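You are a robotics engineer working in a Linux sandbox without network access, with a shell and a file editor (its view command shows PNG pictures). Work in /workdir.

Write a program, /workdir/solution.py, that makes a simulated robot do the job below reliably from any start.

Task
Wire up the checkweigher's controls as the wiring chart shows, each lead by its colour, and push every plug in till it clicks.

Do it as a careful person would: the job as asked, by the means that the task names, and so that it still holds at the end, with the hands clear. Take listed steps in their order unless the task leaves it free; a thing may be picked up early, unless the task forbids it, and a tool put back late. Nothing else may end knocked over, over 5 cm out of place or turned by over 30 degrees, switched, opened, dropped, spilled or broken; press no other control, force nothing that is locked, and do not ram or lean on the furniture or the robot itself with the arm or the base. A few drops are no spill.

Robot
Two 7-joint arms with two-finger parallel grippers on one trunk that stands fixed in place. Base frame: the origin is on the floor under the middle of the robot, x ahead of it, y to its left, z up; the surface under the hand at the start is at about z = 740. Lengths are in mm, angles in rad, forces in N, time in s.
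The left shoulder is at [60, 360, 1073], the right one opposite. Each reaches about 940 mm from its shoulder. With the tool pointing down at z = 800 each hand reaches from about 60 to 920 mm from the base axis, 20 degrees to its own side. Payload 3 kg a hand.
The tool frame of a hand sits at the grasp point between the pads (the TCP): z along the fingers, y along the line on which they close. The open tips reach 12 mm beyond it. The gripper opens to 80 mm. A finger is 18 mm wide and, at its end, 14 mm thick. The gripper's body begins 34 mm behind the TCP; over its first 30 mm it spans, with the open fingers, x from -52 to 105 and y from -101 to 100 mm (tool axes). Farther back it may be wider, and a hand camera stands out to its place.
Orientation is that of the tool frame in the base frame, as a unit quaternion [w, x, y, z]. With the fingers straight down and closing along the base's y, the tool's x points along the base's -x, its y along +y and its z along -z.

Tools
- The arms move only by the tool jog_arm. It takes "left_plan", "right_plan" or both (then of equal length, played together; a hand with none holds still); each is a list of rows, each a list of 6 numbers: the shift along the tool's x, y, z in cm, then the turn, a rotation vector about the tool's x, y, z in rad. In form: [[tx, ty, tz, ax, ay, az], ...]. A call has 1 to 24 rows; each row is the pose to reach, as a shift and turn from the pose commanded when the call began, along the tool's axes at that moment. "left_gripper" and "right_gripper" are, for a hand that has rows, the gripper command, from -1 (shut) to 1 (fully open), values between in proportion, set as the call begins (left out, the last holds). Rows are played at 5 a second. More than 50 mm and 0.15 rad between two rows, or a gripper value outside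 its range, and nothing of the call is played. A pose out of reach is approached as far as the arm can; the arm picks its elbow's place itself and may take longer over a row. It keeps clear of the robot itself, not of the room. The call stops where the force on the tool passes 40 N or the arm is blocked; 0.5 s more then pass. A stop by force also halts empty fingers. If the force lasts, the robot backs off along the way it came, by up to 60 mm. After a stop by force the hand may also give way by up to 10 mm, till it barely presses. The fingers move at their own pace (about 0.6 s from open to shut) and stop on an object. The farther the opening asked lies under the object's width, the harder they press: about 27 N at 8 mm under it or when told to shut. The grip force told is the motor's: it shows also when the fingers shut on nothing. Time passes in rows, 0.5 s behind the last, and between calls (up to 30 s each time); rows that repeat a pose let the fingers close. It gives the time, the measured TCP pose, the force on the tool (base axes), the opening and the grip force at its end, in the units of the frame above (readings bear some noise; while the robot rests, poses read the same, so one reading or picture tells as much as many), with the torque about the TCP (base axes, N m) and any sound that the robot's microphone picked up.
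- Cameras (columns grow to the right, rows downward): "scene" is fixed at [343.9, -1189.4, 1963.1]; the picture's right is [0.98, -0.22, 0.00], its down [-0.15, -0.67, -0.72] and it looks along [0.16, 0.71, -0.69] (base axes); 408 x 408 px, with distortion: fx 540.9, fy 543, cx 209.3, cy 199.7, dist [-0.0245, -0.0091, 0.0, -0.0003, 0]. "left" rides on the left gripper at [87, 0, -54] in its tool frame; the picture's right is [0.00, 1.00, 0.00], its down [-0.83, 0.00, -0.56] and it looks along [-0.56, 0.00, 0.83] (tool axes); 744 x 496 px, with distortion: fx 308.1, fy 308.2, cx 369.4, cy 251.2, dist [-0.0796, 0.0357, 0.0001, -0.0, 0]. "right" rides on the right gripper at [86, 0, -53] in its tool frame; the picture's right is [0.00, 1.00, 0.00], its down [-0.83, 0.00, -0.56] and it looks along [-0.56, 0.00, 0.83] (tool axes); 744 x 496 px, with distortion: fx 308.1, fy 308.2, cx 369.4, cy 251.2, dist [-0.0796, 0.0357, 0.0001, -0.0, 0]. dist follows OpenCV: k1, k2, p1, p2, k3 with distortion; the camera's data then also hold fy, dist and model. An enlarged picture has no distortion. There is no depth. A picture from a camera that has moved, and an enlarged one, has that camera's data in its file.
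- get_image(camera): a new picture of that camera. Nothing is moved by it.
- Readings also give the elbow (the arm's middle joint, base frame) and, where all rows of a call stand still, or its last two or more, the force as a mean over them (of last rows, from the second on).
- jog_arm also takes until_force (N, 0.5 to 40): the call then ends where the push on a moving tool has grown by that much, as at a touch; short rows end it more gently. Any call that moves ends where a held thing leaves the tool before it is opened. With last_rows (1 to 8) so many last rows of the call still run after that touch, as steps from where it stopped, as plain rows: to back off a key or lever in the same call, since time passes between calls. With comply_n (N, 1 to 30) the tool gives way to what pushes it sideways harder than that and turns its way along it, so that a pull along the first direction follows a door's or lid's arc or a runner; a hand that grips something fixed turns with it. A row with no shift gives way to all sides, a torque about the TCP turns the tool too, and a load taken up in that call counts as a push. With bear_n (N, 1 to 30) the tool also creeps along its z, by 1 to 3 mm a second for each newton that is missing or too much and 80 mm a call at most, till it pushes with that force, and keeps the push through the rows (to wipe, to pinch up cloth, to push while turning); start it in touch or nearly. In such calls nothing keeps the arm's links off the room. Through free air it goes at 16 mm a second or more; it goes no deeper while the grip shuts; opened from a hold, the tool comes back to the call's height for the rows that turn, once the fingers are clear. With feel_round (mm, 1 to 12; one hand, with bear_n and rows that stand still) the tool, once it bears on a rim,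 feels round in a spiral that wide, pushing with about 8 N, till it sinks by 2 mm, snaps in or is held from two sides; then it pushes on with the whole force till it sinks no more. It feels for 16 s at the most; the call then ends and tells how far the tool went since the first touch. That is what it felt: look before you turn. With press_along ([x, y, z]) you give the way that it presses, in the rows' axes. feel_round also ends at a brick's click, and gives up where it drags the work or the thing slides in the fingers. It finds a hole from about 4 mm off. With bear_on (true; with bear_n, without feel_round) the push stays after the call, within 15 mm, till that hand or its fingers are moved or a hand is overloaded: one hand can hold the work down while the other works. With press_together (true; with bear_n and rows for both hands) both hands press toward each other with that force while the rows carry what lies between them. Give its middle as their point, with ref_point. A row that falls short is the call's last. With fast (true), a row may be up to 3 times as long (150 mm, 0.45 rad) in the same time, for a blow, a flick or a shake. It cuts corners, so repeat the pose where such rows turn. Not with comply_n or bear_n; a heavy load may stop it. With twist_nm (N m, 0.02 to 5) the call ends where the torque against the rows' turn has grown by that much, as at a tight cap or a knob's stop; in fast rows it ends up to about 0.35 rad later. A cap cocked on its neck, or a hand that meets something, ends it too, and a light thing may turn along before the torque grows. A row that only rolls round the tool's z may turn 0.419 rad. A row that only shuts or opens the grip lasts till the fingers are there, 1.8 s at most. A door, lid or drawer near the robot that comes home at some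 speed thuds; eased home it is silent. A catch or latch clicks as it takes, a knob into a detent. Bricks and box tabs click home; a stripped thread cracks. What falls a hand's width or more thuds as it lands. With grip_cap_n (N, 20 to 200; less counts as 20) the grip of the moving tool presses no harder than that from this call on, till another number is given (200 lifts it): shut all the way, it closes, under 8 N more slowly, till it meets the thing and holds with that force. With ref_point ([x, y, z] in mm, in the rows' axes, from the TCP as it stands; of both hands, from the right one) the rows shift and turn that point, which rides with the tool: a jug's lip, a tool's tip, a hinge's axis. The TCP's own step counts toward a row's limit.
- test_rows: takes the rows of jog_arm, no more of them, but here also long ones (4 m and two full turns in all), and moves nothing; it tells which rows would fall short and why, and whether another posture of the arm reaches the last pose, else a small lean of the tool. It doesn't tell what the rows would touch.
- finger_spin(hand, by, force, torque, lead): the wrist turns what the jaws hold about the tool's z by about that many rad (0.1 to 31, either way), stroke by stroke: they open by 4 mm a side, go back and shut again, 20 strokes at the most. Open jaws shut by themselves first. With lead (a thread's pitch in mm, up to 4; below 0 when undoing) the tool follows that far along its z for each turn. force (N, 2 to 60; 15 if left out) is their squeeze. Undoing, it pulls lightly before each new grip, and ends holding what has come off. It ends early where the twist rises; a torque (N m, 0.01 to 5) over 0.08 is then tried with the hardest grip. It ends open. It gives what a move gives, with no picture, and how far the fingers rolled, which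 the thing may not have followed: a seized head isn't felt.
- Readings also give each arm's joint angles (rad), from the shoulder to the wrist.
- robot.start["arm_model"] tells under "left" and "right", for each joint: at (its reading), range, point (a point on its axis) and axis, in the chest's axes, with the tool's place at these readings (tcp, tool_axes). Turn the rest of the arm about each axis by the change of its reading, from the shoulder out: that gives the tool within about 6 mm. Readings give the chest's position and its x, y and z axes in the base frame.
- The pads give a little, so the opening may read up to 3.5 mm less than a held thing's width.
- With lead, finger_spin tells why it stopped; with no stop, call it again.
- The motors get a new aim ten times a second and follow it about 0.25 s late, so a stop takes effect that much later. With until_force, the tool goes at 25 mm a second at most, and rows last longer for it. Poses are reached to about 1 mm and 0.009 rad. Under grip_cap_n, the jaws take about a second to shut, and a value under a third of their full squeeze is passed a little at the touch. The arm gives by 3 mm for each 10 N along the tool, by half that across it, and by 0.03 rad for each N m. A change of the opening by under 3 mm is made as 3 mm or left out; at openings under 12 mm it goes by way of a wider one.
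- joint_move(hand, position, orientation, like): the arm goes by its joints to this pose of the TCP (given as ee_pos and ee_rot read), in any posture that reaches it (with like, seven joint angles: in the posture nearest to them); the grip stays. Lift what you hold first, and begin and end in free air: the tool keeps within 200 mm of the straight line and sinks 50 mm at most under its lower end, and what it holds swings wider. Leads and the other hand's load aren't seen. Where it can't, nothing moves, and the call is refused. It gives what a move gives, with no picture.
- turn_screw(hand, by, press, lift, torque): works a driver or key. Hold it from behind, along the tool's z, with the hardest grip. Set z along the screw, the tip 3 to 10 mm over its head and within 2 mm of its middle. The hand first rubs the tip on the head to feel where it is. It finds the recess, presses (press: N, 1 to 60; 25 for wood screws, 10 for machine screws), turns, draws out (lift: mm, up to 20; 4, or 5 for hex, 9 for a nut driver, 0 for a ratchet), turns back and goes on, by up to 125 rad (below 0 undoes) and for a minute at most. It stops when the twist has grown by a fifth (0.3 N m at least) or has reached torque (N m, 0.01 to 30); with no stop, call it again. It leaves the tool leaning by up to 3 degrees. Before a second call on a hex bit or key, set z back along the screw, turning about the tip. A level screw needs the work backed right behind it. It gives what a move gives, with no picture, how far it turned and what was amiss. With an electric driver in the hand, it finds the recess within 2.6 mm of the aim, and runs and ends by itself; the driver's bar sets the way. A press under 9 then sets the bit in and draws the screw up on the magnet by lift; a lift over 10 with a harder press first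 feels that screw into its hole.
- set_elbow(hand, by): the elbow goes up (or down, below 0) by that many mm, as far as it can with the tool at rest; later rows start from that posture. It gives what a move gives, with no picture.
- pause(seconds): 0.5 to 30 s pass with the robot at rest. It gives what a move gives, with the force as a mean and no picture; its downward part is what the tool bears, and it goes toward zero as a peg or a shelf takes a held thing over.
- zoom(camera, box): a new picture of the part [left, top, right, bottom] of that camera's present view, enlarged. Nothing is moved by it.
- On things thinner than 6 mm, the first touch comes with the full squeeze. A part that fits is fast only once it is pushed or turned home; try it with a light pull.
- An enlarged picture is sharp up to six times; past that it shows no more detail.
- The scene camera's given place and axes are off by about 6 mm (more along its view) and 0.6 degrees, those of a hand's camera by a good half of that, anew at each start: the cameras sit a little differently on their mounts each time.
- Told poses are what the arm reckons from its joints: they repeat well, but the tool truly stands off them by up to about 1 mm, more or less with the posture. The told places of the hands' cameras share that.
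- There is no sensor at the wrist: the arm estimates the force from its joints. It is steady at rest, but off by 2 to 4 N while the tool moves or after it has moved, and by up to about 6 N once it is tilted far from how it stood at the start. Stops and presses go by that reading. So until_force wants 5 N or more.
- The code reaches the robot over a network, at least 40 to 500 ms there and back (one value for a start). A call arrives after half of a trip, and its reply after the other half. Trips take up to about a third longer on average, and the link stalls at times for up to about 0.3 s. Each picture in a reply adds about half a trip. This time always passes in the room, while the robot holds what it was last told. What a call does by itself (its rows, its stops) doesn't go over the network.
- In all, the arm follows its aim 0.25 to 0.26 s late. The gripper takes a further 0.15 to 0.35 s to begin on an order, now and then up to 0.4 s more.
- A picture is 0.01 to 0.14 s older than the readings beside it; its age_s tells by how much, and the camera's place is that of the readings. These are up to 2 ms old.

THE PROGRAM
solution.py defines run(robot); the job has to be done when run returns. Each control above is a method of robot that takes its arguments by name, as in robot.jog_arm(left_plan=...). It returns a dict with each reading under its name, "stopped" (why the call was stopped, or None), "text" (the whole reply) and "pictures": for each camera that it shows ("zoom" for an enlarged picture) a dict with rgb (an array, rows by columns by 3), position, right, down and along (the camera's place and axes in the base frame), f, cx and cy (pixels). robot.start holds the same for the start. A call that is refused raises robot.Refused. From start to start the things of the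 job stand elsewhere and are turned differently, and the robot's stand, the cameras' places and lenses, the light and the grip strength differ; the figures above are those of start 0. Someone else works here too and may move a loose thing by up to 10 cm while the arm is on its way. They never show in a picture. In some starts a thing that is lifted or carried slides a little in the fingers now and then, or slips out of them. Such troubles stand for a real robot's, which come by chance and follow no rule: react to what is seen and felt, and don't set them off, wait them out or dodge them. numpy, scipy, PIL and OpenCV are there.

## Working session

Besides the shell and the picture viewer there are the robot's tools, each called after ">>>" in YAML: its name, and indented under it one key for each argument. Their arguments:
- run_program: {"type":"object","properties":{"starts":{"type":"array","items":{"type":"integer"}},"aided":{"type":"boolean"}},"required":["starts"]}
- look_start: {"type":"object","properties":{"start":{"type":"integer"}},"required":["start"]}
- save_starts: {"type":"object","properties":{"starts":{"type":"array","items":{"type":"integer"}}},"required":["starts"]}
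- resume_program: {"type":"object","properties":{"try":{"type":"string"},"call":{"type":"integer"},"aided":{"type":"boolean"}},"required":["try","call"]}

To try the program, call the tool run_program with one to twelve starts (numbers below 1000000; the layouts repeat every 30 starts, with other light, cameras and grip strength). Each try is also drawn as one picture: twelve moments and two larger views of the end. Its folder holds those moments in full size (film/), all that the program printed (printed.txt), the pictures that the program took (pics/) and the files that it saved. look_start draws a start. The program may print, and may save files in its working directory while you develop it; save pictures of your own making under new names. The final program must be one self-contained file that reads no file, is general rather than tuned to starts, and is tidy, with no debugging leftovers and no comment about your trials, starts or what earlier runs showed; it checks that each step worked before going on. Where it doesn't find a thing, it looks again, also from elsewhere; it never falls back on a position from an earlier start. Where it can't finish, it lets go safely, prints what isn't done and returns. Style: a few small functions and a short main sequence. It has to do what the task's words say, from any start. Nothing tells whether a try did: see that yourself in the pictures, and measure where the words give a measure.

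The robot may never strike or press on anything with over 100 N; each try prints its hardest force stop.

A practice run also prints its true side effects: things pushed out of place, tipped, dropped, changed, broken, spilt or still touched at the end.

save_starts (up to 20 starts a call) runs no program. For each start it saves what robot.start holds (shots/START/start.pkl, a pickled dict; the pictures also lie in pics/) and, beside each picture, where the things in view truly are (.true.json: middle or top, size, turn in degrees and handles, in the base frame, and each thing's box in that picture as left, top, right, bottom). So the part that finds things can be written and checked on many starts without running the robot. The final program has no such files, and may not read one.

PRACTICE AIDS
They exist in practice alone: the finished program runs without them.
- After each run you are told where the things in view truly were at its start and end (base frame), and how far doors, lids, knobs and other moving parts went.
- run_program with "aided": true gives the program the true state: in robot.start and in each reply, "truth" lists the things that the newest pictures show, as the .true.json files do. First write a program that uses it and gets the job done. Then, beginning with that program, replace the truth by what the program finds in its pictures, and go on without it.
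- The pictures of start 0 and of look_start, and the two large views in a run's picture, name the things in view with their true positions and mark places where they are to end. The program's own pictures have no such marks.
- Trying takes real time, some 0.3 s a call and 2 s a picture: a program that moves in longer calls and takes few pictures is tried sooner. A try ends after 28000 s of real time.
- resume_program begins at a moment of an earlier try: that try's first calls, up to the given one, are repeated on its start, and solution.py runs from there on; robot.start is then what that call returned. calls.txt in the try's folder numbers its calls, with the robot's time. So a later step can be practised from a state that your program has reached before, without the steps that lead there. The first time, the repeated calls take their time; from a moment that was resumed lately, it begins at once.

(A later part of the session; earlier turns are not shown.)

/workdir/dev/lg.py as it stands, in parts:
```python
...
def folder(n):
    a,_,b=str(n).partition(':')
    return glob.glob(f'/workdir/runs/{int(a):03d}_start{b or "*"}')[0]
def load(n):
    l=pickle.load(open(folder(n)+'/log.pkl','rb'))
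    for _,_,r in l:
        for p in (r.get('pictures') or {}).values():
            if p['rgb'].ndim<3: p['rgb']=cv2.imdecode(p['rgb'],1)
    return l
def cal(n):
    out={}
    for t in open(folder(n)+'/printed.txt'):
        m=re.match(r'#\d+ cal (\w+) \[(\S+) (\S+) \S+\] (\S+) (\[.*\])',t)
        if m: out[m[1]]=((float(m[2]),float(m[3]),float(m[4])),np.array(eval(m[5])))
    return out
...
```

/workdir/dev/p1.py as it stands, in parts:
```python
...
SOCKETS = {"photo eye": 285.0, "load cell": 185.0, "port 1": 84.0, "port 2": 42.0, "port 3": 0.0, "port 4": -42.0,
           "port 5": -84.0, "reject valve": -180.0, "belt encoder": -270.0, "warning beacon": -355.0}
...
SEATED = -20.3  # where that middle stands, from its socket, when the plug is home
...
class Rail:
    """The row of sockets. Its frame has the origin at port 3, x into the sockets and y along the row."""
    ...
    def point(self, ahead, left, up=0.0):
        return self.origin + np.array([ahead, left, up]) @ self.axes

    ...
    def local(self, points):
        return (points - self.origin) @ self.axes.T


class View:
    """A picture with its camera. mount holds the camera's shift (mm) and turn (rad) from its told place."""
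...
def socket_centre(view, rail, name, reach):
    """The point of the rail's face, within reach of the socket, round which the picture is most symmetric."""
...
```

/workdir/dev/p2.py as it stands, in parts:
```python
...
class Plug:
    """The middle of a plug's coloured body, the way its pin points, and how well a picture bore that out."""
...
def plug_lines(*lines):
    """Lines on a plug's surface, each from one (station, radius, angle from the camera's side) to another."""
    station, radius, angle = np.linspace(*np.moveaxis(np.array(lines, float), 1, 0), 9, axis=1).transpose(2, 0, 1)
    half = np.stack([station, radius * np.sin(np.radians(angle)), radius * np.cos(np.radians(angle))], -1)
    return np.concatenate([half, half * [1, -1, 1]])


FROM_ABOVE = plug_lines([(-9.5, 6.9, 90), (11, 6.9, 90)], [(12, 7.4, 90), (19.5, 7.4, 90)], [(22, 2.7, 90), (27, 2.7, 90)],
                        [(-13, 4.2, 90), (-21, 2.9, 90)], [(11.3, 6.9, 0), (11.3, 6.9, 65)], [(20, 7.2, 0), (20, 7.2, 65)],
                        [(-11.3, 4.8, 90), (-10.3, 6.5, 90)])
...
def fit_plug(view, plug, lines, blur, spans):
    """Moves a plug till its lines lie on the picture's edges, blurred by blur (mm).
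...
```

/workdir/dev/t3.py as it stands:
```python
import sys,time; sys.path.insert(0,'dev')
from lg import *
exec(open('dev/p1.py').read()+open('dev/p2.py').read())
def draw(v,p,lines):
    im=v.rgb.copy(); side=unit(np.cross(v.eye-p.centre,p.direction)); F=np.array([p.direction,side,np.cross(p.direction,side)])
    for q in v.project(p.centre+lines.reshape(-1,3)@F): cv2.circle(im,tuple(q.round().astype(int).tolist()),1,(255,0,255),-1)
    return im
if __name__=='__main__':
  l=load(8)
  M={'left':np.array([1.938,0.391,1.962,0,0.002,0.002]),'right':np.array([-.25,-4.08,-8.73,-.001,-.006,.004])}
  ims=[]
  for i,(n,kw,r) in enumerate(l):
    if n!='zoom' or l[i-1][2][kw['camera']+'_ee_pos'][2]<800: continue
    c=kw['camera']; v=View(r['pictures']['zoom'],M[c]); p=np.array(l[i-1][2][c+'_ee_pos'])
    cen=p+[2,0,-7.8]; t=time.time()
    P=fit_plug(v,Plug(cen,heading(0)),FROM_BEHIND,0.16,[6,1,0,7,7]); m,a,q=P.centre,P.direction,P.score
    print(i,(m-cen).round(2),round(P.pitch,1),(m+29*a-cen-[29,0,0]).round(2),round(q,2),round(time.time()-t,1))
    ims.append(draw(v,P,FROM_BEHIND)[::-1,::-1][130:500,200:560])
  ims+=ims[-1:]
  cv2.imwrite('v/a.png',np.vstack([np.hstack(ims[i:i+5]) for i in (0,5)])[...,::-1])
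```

>>> run_program:
  starts: [0,7,16]
  aided: true

```text
start 0: the program ran to its end; ended at 85 s after 47 calls; force stops 0; side effects: none; picture: runs/011_start0/film.png
truly, at the start (base frame, mm): green lead middle [502.0, 148.0, 743.0]; green plug middle [630.0, 181.0, 747.0], turned -96.0 degrees; green plug middle [622.0, 98.0, 747.0], turned -95.0 degrees; yellow lead middle [476.0, 249.0, 743.0]; yellow plug middle [585.0, 320.0, 747.0], turned -75.0 degrees; yellow plug middle [607.0, 239.0, 747.0], turned -80.0 degrees; red lead middle [530.0, -123.0, 743.0]; red plug middle [658.0, -93.0, 747.0], turned -95.0 degrees; red plug middle [650.0, -177.0, 747.0], turned -95.0 degrees; blue lead middle [558.0, 15.0, 743.0]; blue plug middle [684.0, 51.0, 747.0], turned -93.0 degrees; blue plug middle [680.0, -33.0, 747.0], turned -93.0 degrees; black lead middle [534.0, -332.0, 743.0]; black plug middle [638.0, -251.0, 747.0], turned -71.0 degrees; black plug middle [666.0, -330.0, 747.0], turned -71.0 degrees
truly, at the end (base frame, mm): green lead middle [502.0, 148.0, 743.0]; green plug middle [630.0, 181.0, 747.0], turned -96.0 degrees; green plug middle [622.0, 98.0, 747.0], turned -95.0 degrees; yellow lead middle [476.0, 249.0, 743.0]; yellow plug middle [585.0, 320.0, 747.0], turned -75.0 degrees; yellow plug middle [607.0, 239.0, 747.0], turned -80.0 degrees; red lead middle [530.0, -123.0, 743.0]; red plug middle [658.0, -93.0, 747.0], turned -95.0 degrees; red plug middle [650.0, -177.0, 747.0], turned -95.0 degrees; blue lead middle [558.0, 15.0, 743.0]; blue plug middle [684.0, 51.0, 747.0], turned -93.0 degrees; blue plug middle [680.0, -33.0, 747.0], turned -93.0 degrees; black lead middle [534.0, -332.0, 743.0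]; black plug middle [638.0, -251.0, 747.0], turned -71.0 degrees; black plug middle [666.0, -330.0, 747.0], turned -71.0 degrees; wiring chart middle [982.0, 37.0, 873.0], turned -81.0 degrees
ck port 4 [2.0 -0.6 0.0] -3.38 0.13
#36  check port 3 [2.2 1.0 0.0] 3.30 0.12
#38  check port 2 [2.4 0.9 0.0] 0.34 0.12
#40  check port 1 [1.9 -1.1 0.0] -1.70 0.12
#42  check load cell [1.3 -0.5 0.0] -4.33 0.20
#44  check photo eye [-2.4 -0.1 0.0] -2.21 0.22
True [7.004e+02 3.000e-01 9.496e+02] [700.   0. 950.] .001]
left_wrist_force: [-1.7, -0.4, 1.2]
left_ft_torque: [0.03, -0.13, -0.15]
left_width: 60.0
left_finger_force: 0.1
left_joint angles: [0.04, 0.831, 0.686, 1.319, -0.532, 1.176, 0.771]
left_elbow: [334.0, 296.0, 1238.9]
right_ee_pos: [479.5, -479.6, 1020.6]
right_ee_rot: [0.0, -0.001, 1.0, 0.0]
right_wrist_force: [-1.3, -0.5, 0.9]
right_ft_torque: [-0.09, -0.25, 0.12]
right_width: 60.0
right_finger_force: 0.0
right_joint angles: [-0.51, -0.276, 0.229, 2.505, 0.079, 0.908, -0.34]
right_elbow: [61.0, -338.9, 1399.0]
left joints allow a turn about the tool's z of: [4.538, -1.396]
chest position: [-0.2, 0.1, 1073.0]
chest axes: [[1.0, 0.0, 0.0001], [0.0, 1.0, -0.0002], [-0.0001, 0.0002, 1.0]]
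True [767.9 -17.3 949.5] [900. -50. 950.] 0.0
left_joint angles: [0.351, 1.253, 0.567, 0.431, -0.536, 1.52, 0.579]
left_elbow: [346.9, 206.9, 1105.0]
left hand out of reach, approached as far as the arm can: row 3 (row 3: the arm is stretched; short by 33.0 mm and 0.0 rad)
right_ee_pos: [479.9, -479.6, 1020.4]
right_ee_rot: [0.0, -0.001, 1.0, 0.0]
right_wrist_force: [-1.9, 0.8, 0.3]
right_ft_torque: [-0.3, -0.32, 0.1]
right_width: 60.0
right_finger_force: 0.1
right_joint angles: [-0.51, -0.276, 0.229, 2.505, 0.079, 0.908, -0.34]
right_elbow: [62.1, -340.0, 1399.1]
left joints allow a turn about the tool's z of: [4.189, -1.571]
chest position: [-0.1, -0.1, 1073.0]
chest axes: [[1.0, -0.0001, 0.0], [0.0001, 1.0, 0.0], [0.0, 0.0, 1.0]]
True [568.1  33.2 949.2] [700.   0. 950.] 1]
left_wrist_force: [-0.5, -1.9, -1.2]
left_ft_torque: [0.25, -0.15, -0.1]
left_width: 60.0
left_finger_force: 0.1
left_joint angles: [-0.138, 0.412, 0.757, 1.979, -0.363, 0.885, 0.813]
left_elbow: [246.9, 328.8, 1339.0]
right_ee_pos: [479.8, -479.9, 1020.2]
right_ee_rot: [0.0, -0.001, 1.0, 0.0]
right_wrist_force: [-0.3, -0.2, 0.9]
right_ft_torque: [-0.05, -0.16, 0.12]
right_width: 60.0
right_finger_force: 0.1
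right_joint angles: [-0.51, -0.274, 0.227, 2.505, 0.079, 0.908, -0.34]
right_elbow: [62.1, -340.0, 1399.1]
left joints allow a turn about the tool's z of: [4.887, -1.396]
chest position: [-0.2, -0.1, 1073.0]
chest axes: [[1.0, 0.0001, 0.0001], [-0.0001, 1.0, 0.0], [-0.0001, 0.0, 1.0]]

start 7: the program ran to its end; ended at 82 s after 47 calls; force stops 0; side effects: none; picture: runs/011_start7/film.png
truly, at the start (base frame, mm): green lead middle [468.0, 22.0, 744.0]; green plug middle [571.0, 92.0, 748.0], turned -78.0 degrees; green plug middle [604.0, 14.0, 747.0], turned -75.0 degrees; yellow lead middle [456.0, 119.0, 744.0]; yellow plug middle [542.0, 220.0, 747.0], turned -60.0 degrees; yellow plug middle [584.0, 146.0, 747.0], turned -59.0 degrees; red lead middle [461.0, -175.0, 743.0]; red plug middle [566.0, -95.0, 747.0], turned -73.0 degrees; red plug middle [592.0, -175.0, 747.0], turned -71.0 degrees; blue lead middle [497.0, -97.0, 744.0]; blue plug middle [624.0, -52.0, 747.0], turned -89.0 degrees; blue plug middle [618.0, -136.0, 747.0], turned -87.0 degrees; black lead middle [466.0, -312.0, 743.0]; black plug middle [597.0, -306.0, 747.0], turned -106.0 degrees; black plug middle [574.0, -387.0, 747.0], turned -106.0 degrees; wiring chart middle [912.0, -82.0, 873.0], turned -88.0 degrees
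truly, at the end (base frame, mm): green lead middle [468.0, 22.0, 744.0]; green plug middle [571.0, 92.0, 748.0], turned -78.0 degrees; green plug middle [604.0, 14.0, 747.0], turned -75.0 degrees; yellow lead middle [456.0, 119.0, 744.0]; yellow plug middle [584.0, 146.0, 747.0], turned -59.0 degrees; red lead middle [461.0, -175.0, 743.0]; red plug middle [566.0, -95.0, 747.0], turned -73.0 degrees; red plug middle [592.0, -175.0, 747.0], turned -71.0 degrees; blue lead middle [497.0, -97.0, 744.0]; blue plug middle [624.0, -52.0, 747.0], turned -89.0 degrees; blue plug middle [618.0, -136.0, 747.0], turned -87.0 degrees; black lead middle [466.0, -312.0, 743.0]; black plug middle [597.0, -306.0, 747.0], turned -106.0 degrees; black plug middle [574.0, -387.0, 747.0], turned -106.0 degrees; wiring chart middle [912.0, -82.0, 873.0], turned -88.0 degrees
15
#34  check port 3 [2.5 -0.9 0.0] -2.72 0.15
#36  check port 2 [2.3 -0.7 0.0] -3.71 0.15
#38  check port 1 [2.3 -0.9 0.0] -3.22 0.13
#42  check load cell [1.3 -0.7 0.0] -5.19 0.21
#44  check photo eye [-2.7 0.2 0.0] -1.74 0.23
True [6.993e+02 1.000e-01 9.502e+02] [7.00000000e+02 2.84217094e-14 9.50000000e+02] .0, 0.001]
left_wrist_force: [-2.6, 1.3, 0.3]
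left_ft_torque: [-0.26, -0.27, -0.19]
left_width: 59.9
left_finger_force: 0.0
left_joint angles: [0.138, 0.773, 0.531, 1.335, -0.4, 1.141, 0.71]
left_elbow: [323.0, 281.1, 1249.0]
right_ee_pos: [480.4, -480.0, 1020.0]
right_ee_rot: [0.0, 0.0, 1.0, 0.0]
right_wrist_force: [-0.5, -0.8, -1.2]
right_ft_torque: [0.07, 0.1, 0.12]
right_width: 59.9
right_finger_force: 0.0
right_joint angles: [-0.742, -0.297, 0.456, 2.501, 0.164, 0.915, -0.403]
right_elbow: [68.9, -318.9, 1396.9]
left joints allow a turn about the tool's z of: [4.538, -1.571]
chest position: [0.0, -0.4, 1073.0]
chest axes: [[1.0, -0.0002, 0.0], [0.0002, 1.0, 0.0001], [0.0, -0.0001, 1.0]]
True [767.8 -18.  949.9] [900. -50. 950.] orce: 0.1
left_joint angles: [0.387, 1.241, 0.424, 0.426, -0.401, 1.508, 0.557]
left_elbow: [347.0, 207.0, 1103.9]
left hand out of reach, approached as far as the arm can: row 3 (row 3: the arm is stretched; short by 33.0 mm and 0.0 rad)
right_ee_pos: [480.6, -479.5, 1020.1]
right_ee_rot: [0.0, 0.0, 1.0, 0.0]
right_wrist_force: [-1.9, -0.4, -0.7]
right_ft_torque: [0.04, 0.02, 0.03]
right_width: 59.9
right_finger_force: 0.0
right_joint angles: [-0.742, -0.295, 0.456, 2.501, 0.164, 0.915, -0.403]
right_elbow: [68.9, -318.9, 1396.9]
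left joints allow a turn about the tool's z of: [4.189, -1.571]
chest position: [0.0, -0.2, 1073.0]
chest axes: [[1.0, 0.0, 0.0], [0.0, 1.0, 0.0], [0.0, 0.0, 1.0]]
True [568.3  32.  950.2] [700.   0. 950.] 001, 0.0, 1.0, 0.0]
left_wrist_force: [-3.4, -1.0, 0.1]
left_ft_torque: [0.13, -0.14, -0.1]
left_width: 59.9
left_finger_force: 0.2
left_joint angles: [0.129, 0.344, 0.469, 1.981, -0.201, 0.862, 0.707]
left_elbow: [228.9, 300.0, 1346.1]
right_ee_pos: [480.6, -479.5, 1020.1]
right_ee_rot: [0.0, 0.0, 1.0, 0.0]
right_wrist_force: [-0.3, -1.0, -1.6]
right_ft_torque: [0.03, -0.06, -0.05]
right_width: 59.9
right_finger_force: 0.0
right_joint angles: [-0.742, -0.295, 0.456, 2.501, 0.164, 0.915, -0.403]
right_elbow: [68.9, -318.9, 1396.9]
left joints allow a turn about the tool's z of: [4.887, -1.396]
chest position: [0.0, -0.2, 1073.0]
chest axes: [[1.0, 0.0, 0.0], [0.0, 1.0, 0.0], [0.0, 0.0, 1.0]]

start 16: the program ran to its end; ended at 88 s after 55 calls; force stops 0; side effects: none; picture: runs/011_start16/film.png
truly, at the start (base frame, mm): green lead middle [505.0, 265.0, 743.0]; green plug middle [634.0, 288.0, 747.0], turned -99.0 degrees; green plug middle [622.0, 205.0, 747.0], turned -99.0 degrees; yellow lead middle [523.0, 373.0, 743.0]; yellow plug middle [649.0, 410.0, 747.0], turned -92.0 degrees; yellow plug middle [646.0, 326.0, 747.0], turned -92.0 degrees; red lead middle [495.0, 40.0, 743.0]; red plug middle [619.0, 82.0, 747.0], turned -90.0 degrees; red plug middle [620.0, -2.0, 747.0], turned -90.0 degrees; blue lead middle [548.0, 80.0, 744.0]; blue plug middle [670.0, 130.0, 747.0], turned -87.0 degrees; blue plug middle [674.0, 46.0, 747.0], turned -87.0 degrees; black lead middle [429.0, -109.0, 740.0]; black plug middle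 [558.0, -87.0, 747.0], turned -99.0 degrees; black plug middle [545.0, -169.0, 747.0], turned -99.0 degrees
truly, at the end (base frame, mm): green lead middle [505.0, 265.0, 743.0]; green plug middle [634.0, 288.0, 747.0], turned -99.0 degrees; green plug middle [622.0, 205.0, 747.0], turned -99.0 degrees; yellow lead middle [523.0, 373.0, 743.0]; yellow plug middle [649.0, 410.0, 747.0], turned -92.0 degrees; yellow plug middle [646.0, 326.0, 747.0], turned -92.0 degrees; red lead middle [495.0, 40.0, 743.0]; red plug middle [619.0, 82.0, 747.0], turned -90.0 degrees; red plug middle [620.0, -2.0, 747.0], turned -90.0 degrees; blue lead middle [548.0, 80.0, 744.0]; blue plug middle [670.0, 130.0, 747.0], turned -87.0 degrees; blue plug middle [674.0, 46.0, 747.0], turned -87.0 degrees; black lead middle [429.0, -109.0, 740.0]; black plug middle [558.0, -87.0, 747.0], turned -99.0 degrees; black plug middle [545.0, -169.0, 747.0], turned -99.0 degrees
 port 4 [1.0 1.0 0.0] 3.60 0.14
#44  check port 3 [1.1 -0.9 0.0] -1.70 0.14
#46  check port 2 [1.6 0.6 0.0] 5.53 0.13
#48  check port 1 [1.5 -0.7 0.0] -1.78 0.12
#50  check load cell [-0.6 -0.1 0.0] -3.92 0.19
#52  check photo eye [-2.6 0.9 0.0] 3.09 0.21
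True [ 6.997e+02 -1.000e-01  9.487e+02] [700.   0. 950.] 1.0, 0.0]
left_wrist_force: [-1.9, 0.0, -0.2]
left_ft_torque: [0.01, -0.23, -0.06]
left_width: 60.0
left_finger_force: 0.0
left_joint angles: [-0.031, 0.885, 0.813, 1.312, -0.642, 1.213, 0.819]
left_elbow: [341.9, 308.9, 1228.9]
right_ee_pos: [480.0, -480.0, 1020.4]
right_ee_rot: [-0.001, -0.002, 1.0, 0.0]
right_wrist_force: [1.1, 1.6, 1.5]
right_ft_torque: [-0.26, 0.11, -0.05]
right_width: 60.0
right_finger_force: 0.1
right_joint angles: [-0.461, -0.272, 0.18, 2.503, 0.059, 0.908, -0.328]
right_elbow: [60.9, -344.0, 1399.1]
left joints allow a turn about the tool's z of: [4.538, -1.396]
chest position: [0.2, 0.1, 1072.9]
chest axes: [[1.0, 0.0, 0.0], [0.0, 1.0, -0.0001], [0.0, 0.0001, 1.0]]
True [767.  -17.4 949.7] [900. -50. 950.] ft_joint angles: [0.298, 1.236, 0.691, 0.508, -0.646, 1.504, 0.613]
left_elbow: [350.0, 216.1, 1116.9]
left hand out of reach, approached as far as the arm can: row 3 (row 3: the arm is stretched; short by 33.0 mm and 0.0 rad)
right_ee_pos: [479.6, -480.1, 1020.2]
right_ee_rot: [-0.001, -0.002, 1.0, 0.0]
right_wrist_force: [0.6, -0.2, 1.3]
right_ft_torque: [-0.09, -0.06, 0.05]
right_width: 60.0
right_finger_force: 0.1
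right_joint angles: [-0.461, -0.272, 0.18, 2.505, 0.059, 0.909, -0.328]
right_elbow: [60.0, -344.1, 1399.2]
left joints allow a turn about the tool's z of: [4.189, -1.396]
chest position: [0.2, -0.2, 1072.9]
chest axes: [[1.0, -0.0001, 0.0], [0.0001, 1.0, 0.0], [0.0, 0.0, 1.0]]
True [567.1  33.  950. ] [700.   0. 950.] 1]
left_wrist_force: [-2.1, -0.2, -0.1]
left_ft_torque: [0.06, -0.21, -0.25]
left_width: 60.0
left_finger_force: 0.0
left_joint angles: [-0.323, 0.511, 0.976, 1.967, -0.527, 0.941, 0.918]
left_elbow: [267.0, 357.1, 1326.0]
right_ee_pos: [479.5, -480.1, 1020.1]
right_ee_rot: [-0.001, -0.002, 1.0, 0.0]
right_wrist_force: [0.6, -0.3, -2.2]
right_ft_torque: [0.0, 0.2, 0.02]
right_width: 60.0
right_finger_force: 0.0
right_joint angles: [-0.461, -0.272, 0.18, 2.505, 0.059, 0.909, -0.328]
right_elbow: [60.0, -344.1, 1399.2]
left joints allow a turn about the tool's z of: [4.887, -1.396]
chest position: [0.1, -0.3, 1072.9]
chest axes: [[1.0, 0.0001, 0.0], [-0.0001, 1.0, 0.0002], [0.0, -0.0002, 1.0]]
```

```bash
cd /workdir; grep -h "cal " runs/011*/printed.txt; cat > dev/t6.py <<'E'
import sys,time; sys.path.insert(0,'dev')
from t3 import *
A=[[(-9.5, 6.9, 90), (11, 6.9, 90)], [(12, 7.4, 90), (19.5, 7.4, 90)],[(-13, 4.2, 90), (-21, 2.9, 90)], [(11.3, 6.9, 0), (11.3, 6.9, 65)],[(-11.3, 4.8, 90), (-10.3, 6.5, 90)]]
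sets={'old':FROM_ABOVE,'A':plug_lines(*A),'B':plug_lines(*A,[(-21.2,2.9,0),(-21.2,2.9,80)],[(-11.3,4.4,0),(-11.3,4.4,80)],[(-24,2.2,90),(-32,2.2,90)])}
ims=[]
for n in ['10:0','10:6','11:0','11:7','11:16']:
    l=load(n); C=cal(n); seen=set()
    for m in re.finditer(r'#(\d+)  check ([\w ]+) \[',open(folder(n)+'/printed.txt').read()):
        if m[2] in seen: continue
        seen.add(m[2]); i=int(m[1]); c=l[i][1]['camera']; rail=Rail(*C[c][0]); v=View(l[i][2]['pictures']['zoom'],C[c][1]); out=''
        for k,L in sets.items():
            p=fit_plug(v,Plug(rail.point(SEATED-1,SOCKETS[m[2]]),rail.axes[0]),L,0.3,[8,4,5,0,0]); out+=f' | {k} {rail.local(p.centre)[0]-SEATED:5.1f} {p.score:.2f}'
        print(n,m[2].ljust(15),out)
        if n=='10:6': ims.append(cv2.resize(draw(v,p,L)[::-1,::-1],(380,380)))
cv2.imwrite('v/a.png',np.vstack([np.hstack(ims[i:i+5]) for i in (0,5)])[...,::-1])
E
python3 dev/t6.py
```

```text
#12 cal left [760.1 30.1 779.7] 0.06 [1.591, 0.498, 1.498, 0.001, 0.002, 0.002] 20 0.07
#22 cal right [760.3 30.0 779.7] 0.01 [0.251, -3.465, -8.583, 0.001, -0.007, 0.005] 21 0.07
#12 cal left [759.8 128.0 779.7] 0.12 [0.434, -2.345, -3.551, -0.002, 0.005, 0.001] 20 0.19
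#22 cal right [758.5 131.3 779.7] 0.07 [2.147, 1.881, -1.366, -0.001, 0.004, 0.002] 21 0.42
#30 cal right [759.2 129.8 779.7] 0.06 [0.904, 1.807, -0.63, -0.002, 0.003, 0.002] 43 0.43
#12 cal left [710.5 -68.3 779.7] 0.26 [4.677, 0.872, -0.587, 0.001, 0.001, -0.003] 21 0.19
#22 cal right [709.0 -71.1 779.7] 0.06 [-2.532, 0.618, -7.786, -0.001, 0.001, 0.003] 21 0.10
10:0 warning beacon   | old  -0.2 0.37 | A  -0.2 0.42 | B  -0.3 0.44
10:0 belt encoder     | old  -0.4 0.43 | A  -0.3 0.51 | B  -0.7 0.49
10:0 reject valve     | old   0.6 0.36 | A   0.7 0.44 | B  -0.0 0.45
10:0 port 5           | old  -0.1 0.28 | A   0.8 0.30 | B  -0.2 0.34
10:0 port 4           | old   0.2 0.39 | A   0.3 0.45 | B  -0.1 0.44
10:0 port 3           | old  -0.0 0.38 | A   0.3 0.45 | B  -0.3 0.44
10:0 port 2           | old  -0.2 0.42 | A   0.1 0.51 | B  -0.5 0.47
10:0 port 1           | old  -0.1 0.34 | A   0.3 0.39 | B  -0.2 0.41
10:0 load cell        | old  -0.1 0.39 | A   0.3 0.47 | B  -0.5 0.43
10:0 photo eye        | old  -0.2 0.42 | A   0.0 0.51 | B  -0.6 0.48
10:6 warning beacon   | old  -0.1 0.35 | A  -0.7 0.39 | B   0.0 0.44
10:6 belt encoder     | old   0.3 0.40 | A   0.8 0.49 | B  -0.2 0.44
10:6 reject valve     | old   0.6 0.37 | A   0.8 0.47 | B  -0.0 0.44
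10:6 port 5           | old  -0.2 0.30 | A  -0.2 0.32 | B  -0.2 0.39
10:6 port 4           | old  -1.1 0.37 | A  -0.7 0.45 | B  -1.3 0.43
10:6 port 3           | old  -0.3 0.39 | A   0.4 0.47 | B  -0.4 0.45
10:6 port 2           | old  -0.3 0.44 | A  -0.1 0.54 | B  -0.4 0.51
10:6 port 1           | old  -0.1 0.37 | A   0.3 0.44 | B  -0.3 0.46
10:6 load cell        | old  -0.2 0.41 | A   0.7 0.51 | B  -0.2 0.50
10:6 photo eye        | old   0.2 0.43 | A   0.3 0.52 | B   0.0 0.52
11:0 warning beacon   | old   1.7 0.21 | A   7.4 0.25 | B   4.5 0.22
11:0 belt encoder     | old   1.9 0.24 | A   6.7 0.25 | B   4.9 0.24
11:0 reject valve     | old   1.6 0.21 | A  -0.2 0.24 | B  -0.4 0.21
11:0 port 5           | old   1.8 0.14 | A   7.4 0.12 | B   1.4 0.09
11:0 port 4           | old   2.0 0.14 | A   7.5 0.11 | B   1.7 0.07
11:0 port 3           | old   2.1 0.13 | A   6.6 0.08 | B   1.2 0.07
11:0 port 2           | old   2.4 0.13 | A   5.9 0.10 | B   1.8 0.06
11:0 port 1           | old   1.9 0.13 | A   5.7 0.09 | B   1.8 0.06
11:0 load cell        | old   1.3 0.20 | A   0.2 0.25 | B   0.3 0.22
11:0 photo eye        | old  -2.5 0.22 | A   0.3 0.20 | B   6.3 0.21
11:7 warning beacon   | old   1.5 0.21 | A   7.4 0.23 | B   5.1 0.21
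11:7 belt encoder     | old   1.8 0.24 | A   7.1 0.25 | B   5.4 0.24
11:7 reject valve     | old   1.6 0.21 | A   0.5 0.25 | B   0.3 0.21
11:7 port 5           | old   2.5 0.14 | A   6.3 0.10 | B  -5.3 0.08
11:7 port 4           | old   2.2 0.15 | A   1.7 0.11 | B   1.8 0.08
11:7 port 3           | old   2.4 0.15 | A   2.3 0.11 | B   0.6 0.08
11:7 port 2           | old   2.2 0.16 | A   2.1 0.11 | B   1.6 0.08
11:7 port 1           | old   2.0 0.14 | A   7.6 0.11 | B   7.3 0.10
11:7 load cell        | old   1.3 0.21 | A   0.9 0.25 | B   0.5 0.21
11:7 photo eye        | old  -2.7 0.22 | A   0.9 0.22 | B   6.3 0.22
11:16 warning beacon   | old   1.7 0.22 | A   7.7 0.23 | B   5.6 0.23
11:16 belt encoder     | old  -2.3 0.24 | A   1.1 0.25 | B   6.3 0.24
11:16 reject valve     | old   2.2 0.22 | A   0.9 0.25 | B   0.9 0.22
11:16 port 5           | old   3.8 0.13 | A  -0.9 0.10 | B  -5.3 0.09
11:16 port 4           | old   1.3 0.14 | A   5.2 0.11 | B   0.5 0.07
11:16 port 3           | old   1.2 0.14 | A   5.1 0.10 | B   0.4 0.08
11:16 port 2           | old   1.6 0.13 | A   6.2 0.11 | B   0.9 0.08
11:16 port 1           | old   1.6 0.12 | A   6.8 0.11 | B   5.9 0.08
11:16 load cell        | old  -0.5 0.19 | A  -0.7 0.26 | B  -0.7 0.23
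11:16 photo eye        | old  -2.5 0.21 | A   7.7 0.23 | B   7.9 0.21
```

View /workdir/v/a.png

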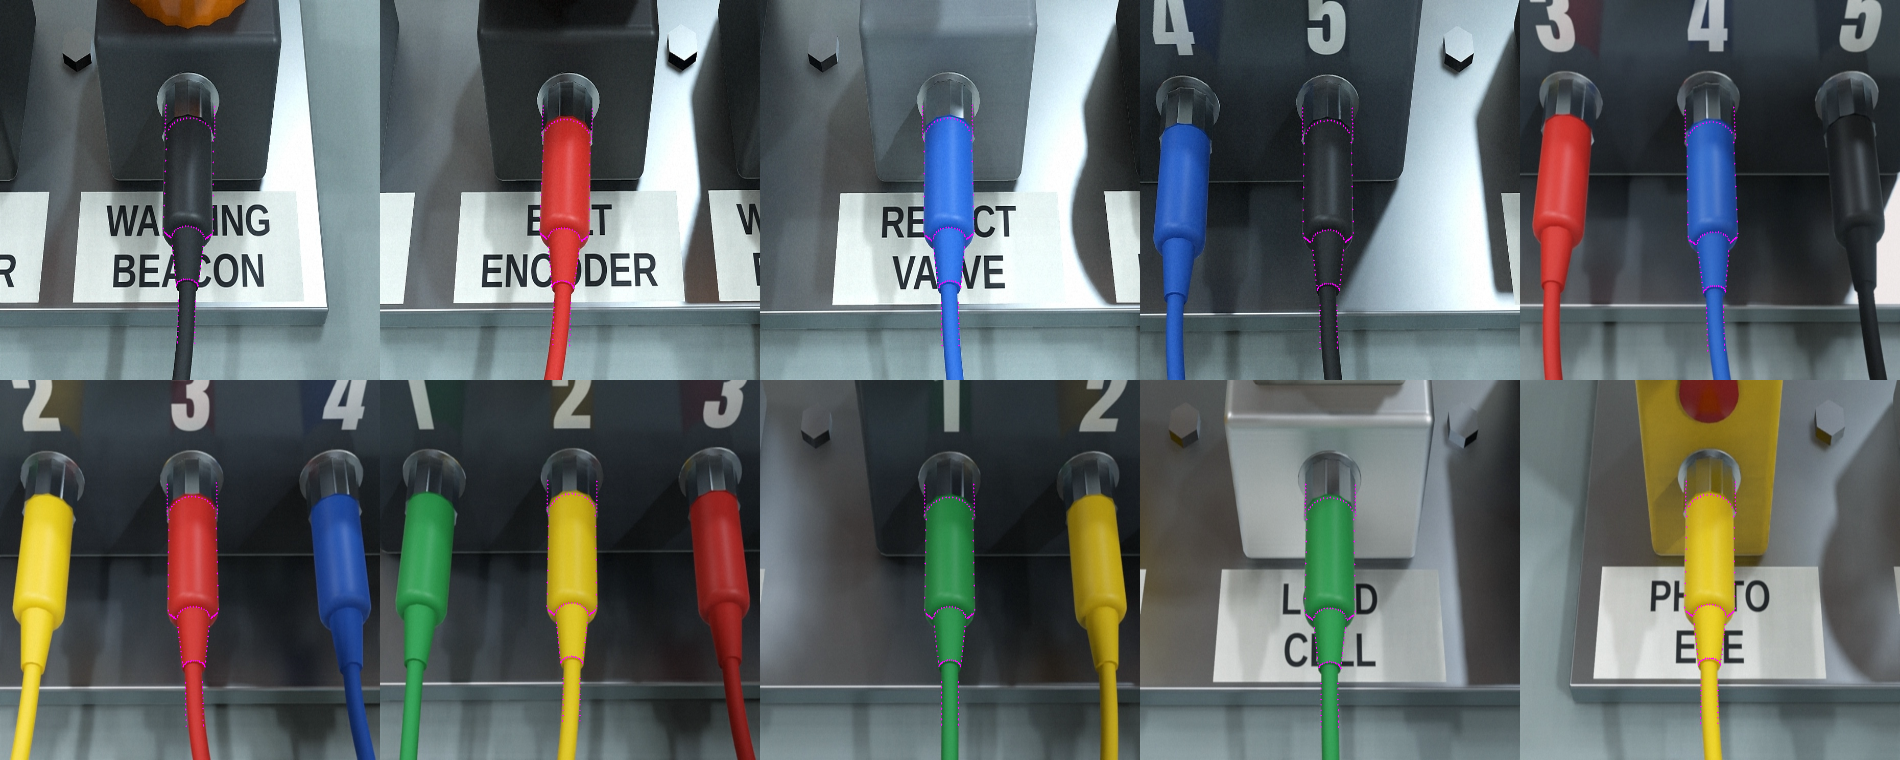

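```bash
cd /workdir; cat > dev/t7.py <<'E'
import sys,time; sys.path.insert(0,'dev')
from t3 import *
np.set_printoptions(precision=2,suppress=True,linewidth=200)
for n in sys.argv[1:]:
  l=load(n); C=cal(n)
  last=max(int(m) for m in re.findall(r'#(\d+) cal',open(folder(n)+'/printed.txt').read()))
  for c in C:
    rail=Rail(*C[c][0]); print(n,c,C[c])
    for i in range(5,last+1):
        if l[i][0]=='get_image' and l[i][1]['camera']==c:
            p=l[i][2]['pictures'][c]; v=View(p,C[c][1]); r=l[i-1][2]
            w,x,y,z=r[c+'_ee_rot']; R=Rotation.from_quat([x,y,z,w]).as_matrix()
            out=[]
            for name in SOCKETS:
                s=socket_centre(v,rail,name,4)
                if s is not None: out.append(f'{SOCKETS[name]:.0f}:{(rail.local(s)-[0,SOCKETS[name],0])[1:]}')
            print(' ',i,p.get('age_s'),(np.array(p['position'])-r[c+'_ee_pos'])@R,*out)
E
python3 dev/t7.py 11:16 11:7 11:0
```

```text
11:16 left ((759.8, 128.0, 0.12), array([ 0.43, -2.35, -3.55, -0.  ,  0.01,  0.  ]))
  6 0.124 [ 86.86   0.44 -53.04] 185:[ 0.12 -0.27] 84:[ 0.03 -0.09] 42:[ 0.19 -0.15] 0:[ 0.22 -0.04] -42:[ 0.23 -0.01] -84:[0.25 0.02]
  8 0.106 [ 86.46  -0.16 -53.59] 185:[0.13 0.12] 84:[-0.11  0.41] 42:[-0.08  0.48] 0:[-0.02  0.41] -42:[0.06 0.5 ] -84:[0.09 0.43] -180:[0.13 0.42]
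  10 0.13 [ 86.64  -0.73 -53.45] 285:[ 0.22 -0.02] 185:[ 0.39 -0.06] 84:[ 0.52 -0.04] 42:[ 0.58 -0.04]
  12 0.112 [ 87.15  -0.45 -53.69] 285:[0.86 0.22] 185:[0.42 0.08] 84:[-0.24  0.11]
11:16 right ((759.2, 129.8, 0.06), array([ 0.9 ,  1.81, -0.63, -0.  ,  0.  ,  0.  ]))
  16 0.122 [ 88.07  -0.37 -50.94] 84:[ 0.55 -2.07] 42:[ 0.46 -2.06] 0:[ 0.28 -2.05] -42:[ 0.17 -1.96] -84:[ 0.08 -1.9 ] -180:[-0.2  -2.06]
  18 0.103 [ 86.95  -0.25 -53.92] 84:[0.13 0.38] 42:[0.05 0.39] 0:[0.09 0.43] -42:[0.1  0.36] -84:[0.12 0.38] -180:[0.15 0.16] -270:[0.38 0.3 ]
  20 0.128 [ 86.78  -1.15 -53.4 ] -42:[-0.75 -0.16] -84:[-0.76 -0.11] -180:[-0.82  0.03] -270:[-0.74  0.13] -355:[-0.67  0.19]
  22 0.109 [ 87.13   0.11 -53.03] -180:[ 0.44 -1.23] -270:[ 0.06 -0.94] -355:[-0.24 -0.75]
  24 0.105 [ 88.09  -1.2  -53.1 ] 84:[0.74 0.36] 42:[0.61 0.36] 0:[0.5  0.49] -42:[0.52 0.55] -84:[0.57 0.59] -180:[0.89 0.25]
  26 0.103 [ 87.39  -0.42 -53.69] 185:[0.5  0.06] 84:[0.22 0.32] 42:[0.18 0.37] 0:[0.18 0.34] -42:[0.22 0.34] -84:[0.24 0.31] -180:[0.31 0.29]
  28 0.117 [ 86.81  -0.95 -53.53] -42:[-0.21  0.34] -84:[-0.26  0.42] -180:[-0.22  0.36] -270:[-0.21  0.51] -355:[-0.15  0.56]
  30 0.119 [ 87.47  -0.62 -52.72] -84:[-0.09 -0.28] -180:[-0.27 -0.55] -270:[-0.36 -0.3 ] -355:[-0.45 -0.17]
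11:7 left ((710.5, -68.3, 0.26), array([ 4.68,  0.87, -0.59,  0.  ,  0.  , -0.  ]))
  6 0.117 [ 85.27   0.67 -54.88] 185:[ 0.1  -0.18] 84:[0.06 0.17] 42:[0.02 0.3 ] 0:[-0.04  0.44] -42:[0.03 0.52] -84:[0.04 0.52]
  8 0.124 [ 86.6    0.08 -53.6 ] 185:[ 0.14 -0.56] 84:[0.1  0.03] 42:[ 0.05 -0.02] 0:[-0.05 -0.02] -42:[-0.07 -0.26] -84:[-0.22 -0.21] -180:[-0.64 -0.14]
  10 0.123 [ 86.9   -0.05 -53.35] 285:[-0.16 -0.38] 185:[-0.09 -0.24] 84:[ 0.07 -0.21] 42:[-0.07 -0.13] 0:[-0.08 -0.1 ]
  12 0.13 [ 87.11  -0.46 -53.39] 285:[-0.56  0.04] 185:[-0.22  0.57] 84:[-0.06  0.82]
11:7 right ((709.0, -71.1, 0.06), array([-2.53,  0.62, -7.79, -0.  ,  0.  ,  0.  ]))
  16 0.11 [ 87.64  -0.49 -53.01] 84:[ 0.22 -0.08] 42:[ 0.19 -0.06] 0:[ 0.09 -0.07] -42:[ 0.03 -0.05] -84:[-0.06  0.07] -180:[-0.4  -0.15]
  18 0.129 [ 87.64   0.95 -53.36] 84:[ 0.22 -0.02] 42:[ 0.15 -0.11] 0:[0.18 0.09] -42:[0.12 0.1 ] -84:[0.16 0.07] -180:[ 0.19 -0.05] -270:[0.29 0.03]
  20 0.109 [ 87.06  -0.12 -53.2 ] -42:[ 0.14 -0.23] -84:[ 0.1  -0.18] -180:[ 0.09 -0.13] -270:[ 0.11 -0.06] -355:[ 0.23 -0.05]
  22 0.113 [ 86.92   1.14 -52.98] -180:[-0.17 -0.36] -270:[-0.15 -0.23] -355:[ 0.03 -0.27]
11:0 left ((760.1, 30.1, 0.06), array([1.59, 0.5 , 1.5 , 0.  , 0.  , 0.  ]))
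  6 0.023 [ 86.61   0.4  -52.09] 185:[ 0.16 -0.26] 84:[-0.13 -0.07] 42:[-0.04 -0.12] 0:[-0.03 -0.05] -42:[ 0.   -0.01] -84:[ 0.02 -0.07]
  8 0.044 [ 86.43   0.5  -53.13] 185:[ 0.12 -0.27] 84:[-0.1   0.08] 42:[0.01 0.1 ] 0:[0.05 0.14] -42:[-0.04  0.  ] -84:[-0.04 -0.12] -180:[-0.13 -0.23]
  10 0.029 [ 86.67   0.54 -53.57] 285:[-0.18 -0.08] 185:[-0.1  -0.05] 84:[-0.08  0.12] 42:[0.   0.07]
  12 0.04 [ 86.68  -0.06 -53.33] 285:[ 0.08 -0.11] 185:[ 0.15 -0.1 ] 84:[-0.2   0.04]
11:0 right ((760.3, 30.0, 0.01), array([ 0.25, -3.46, -8.58,  0.  , -0.01,  0.01]))
  16 0.039 [ 86.56   0.38 -52.9 ] 84:[-0.07 -0.05] 42:[-0.04 -0.05] 0:[-0.06 -0.02] -42:[-0.13 -0.02] -84:[-0.26 -0.07] -180:[-0.51 -0.2 ]
  18 0.023 [ 85.83   1.13 -52.95] 84:[-0.17  0.1 ] 42:[-0.21  0.13] 0:[-0.13  0.18] -42:[-0.11  0.17] -84:[0.05 0.09] -180:[-0.04  0.02] -270:[0.06 0.01]
  20 0.031 [ 85.77   0.29 -52.59] -42:[-0.11  0.03] -84:[-0.12  0.07] -180:[-0.03  0.09] -270:[-0.05  0.02] -355:[-0.09 -0.02]
  22 0.049 [ 85.26   0.31 -52.72] -180:[-0.22 -0.09] -270:[-0.23 -0.13] -355:[-0.21 -0.11]
```

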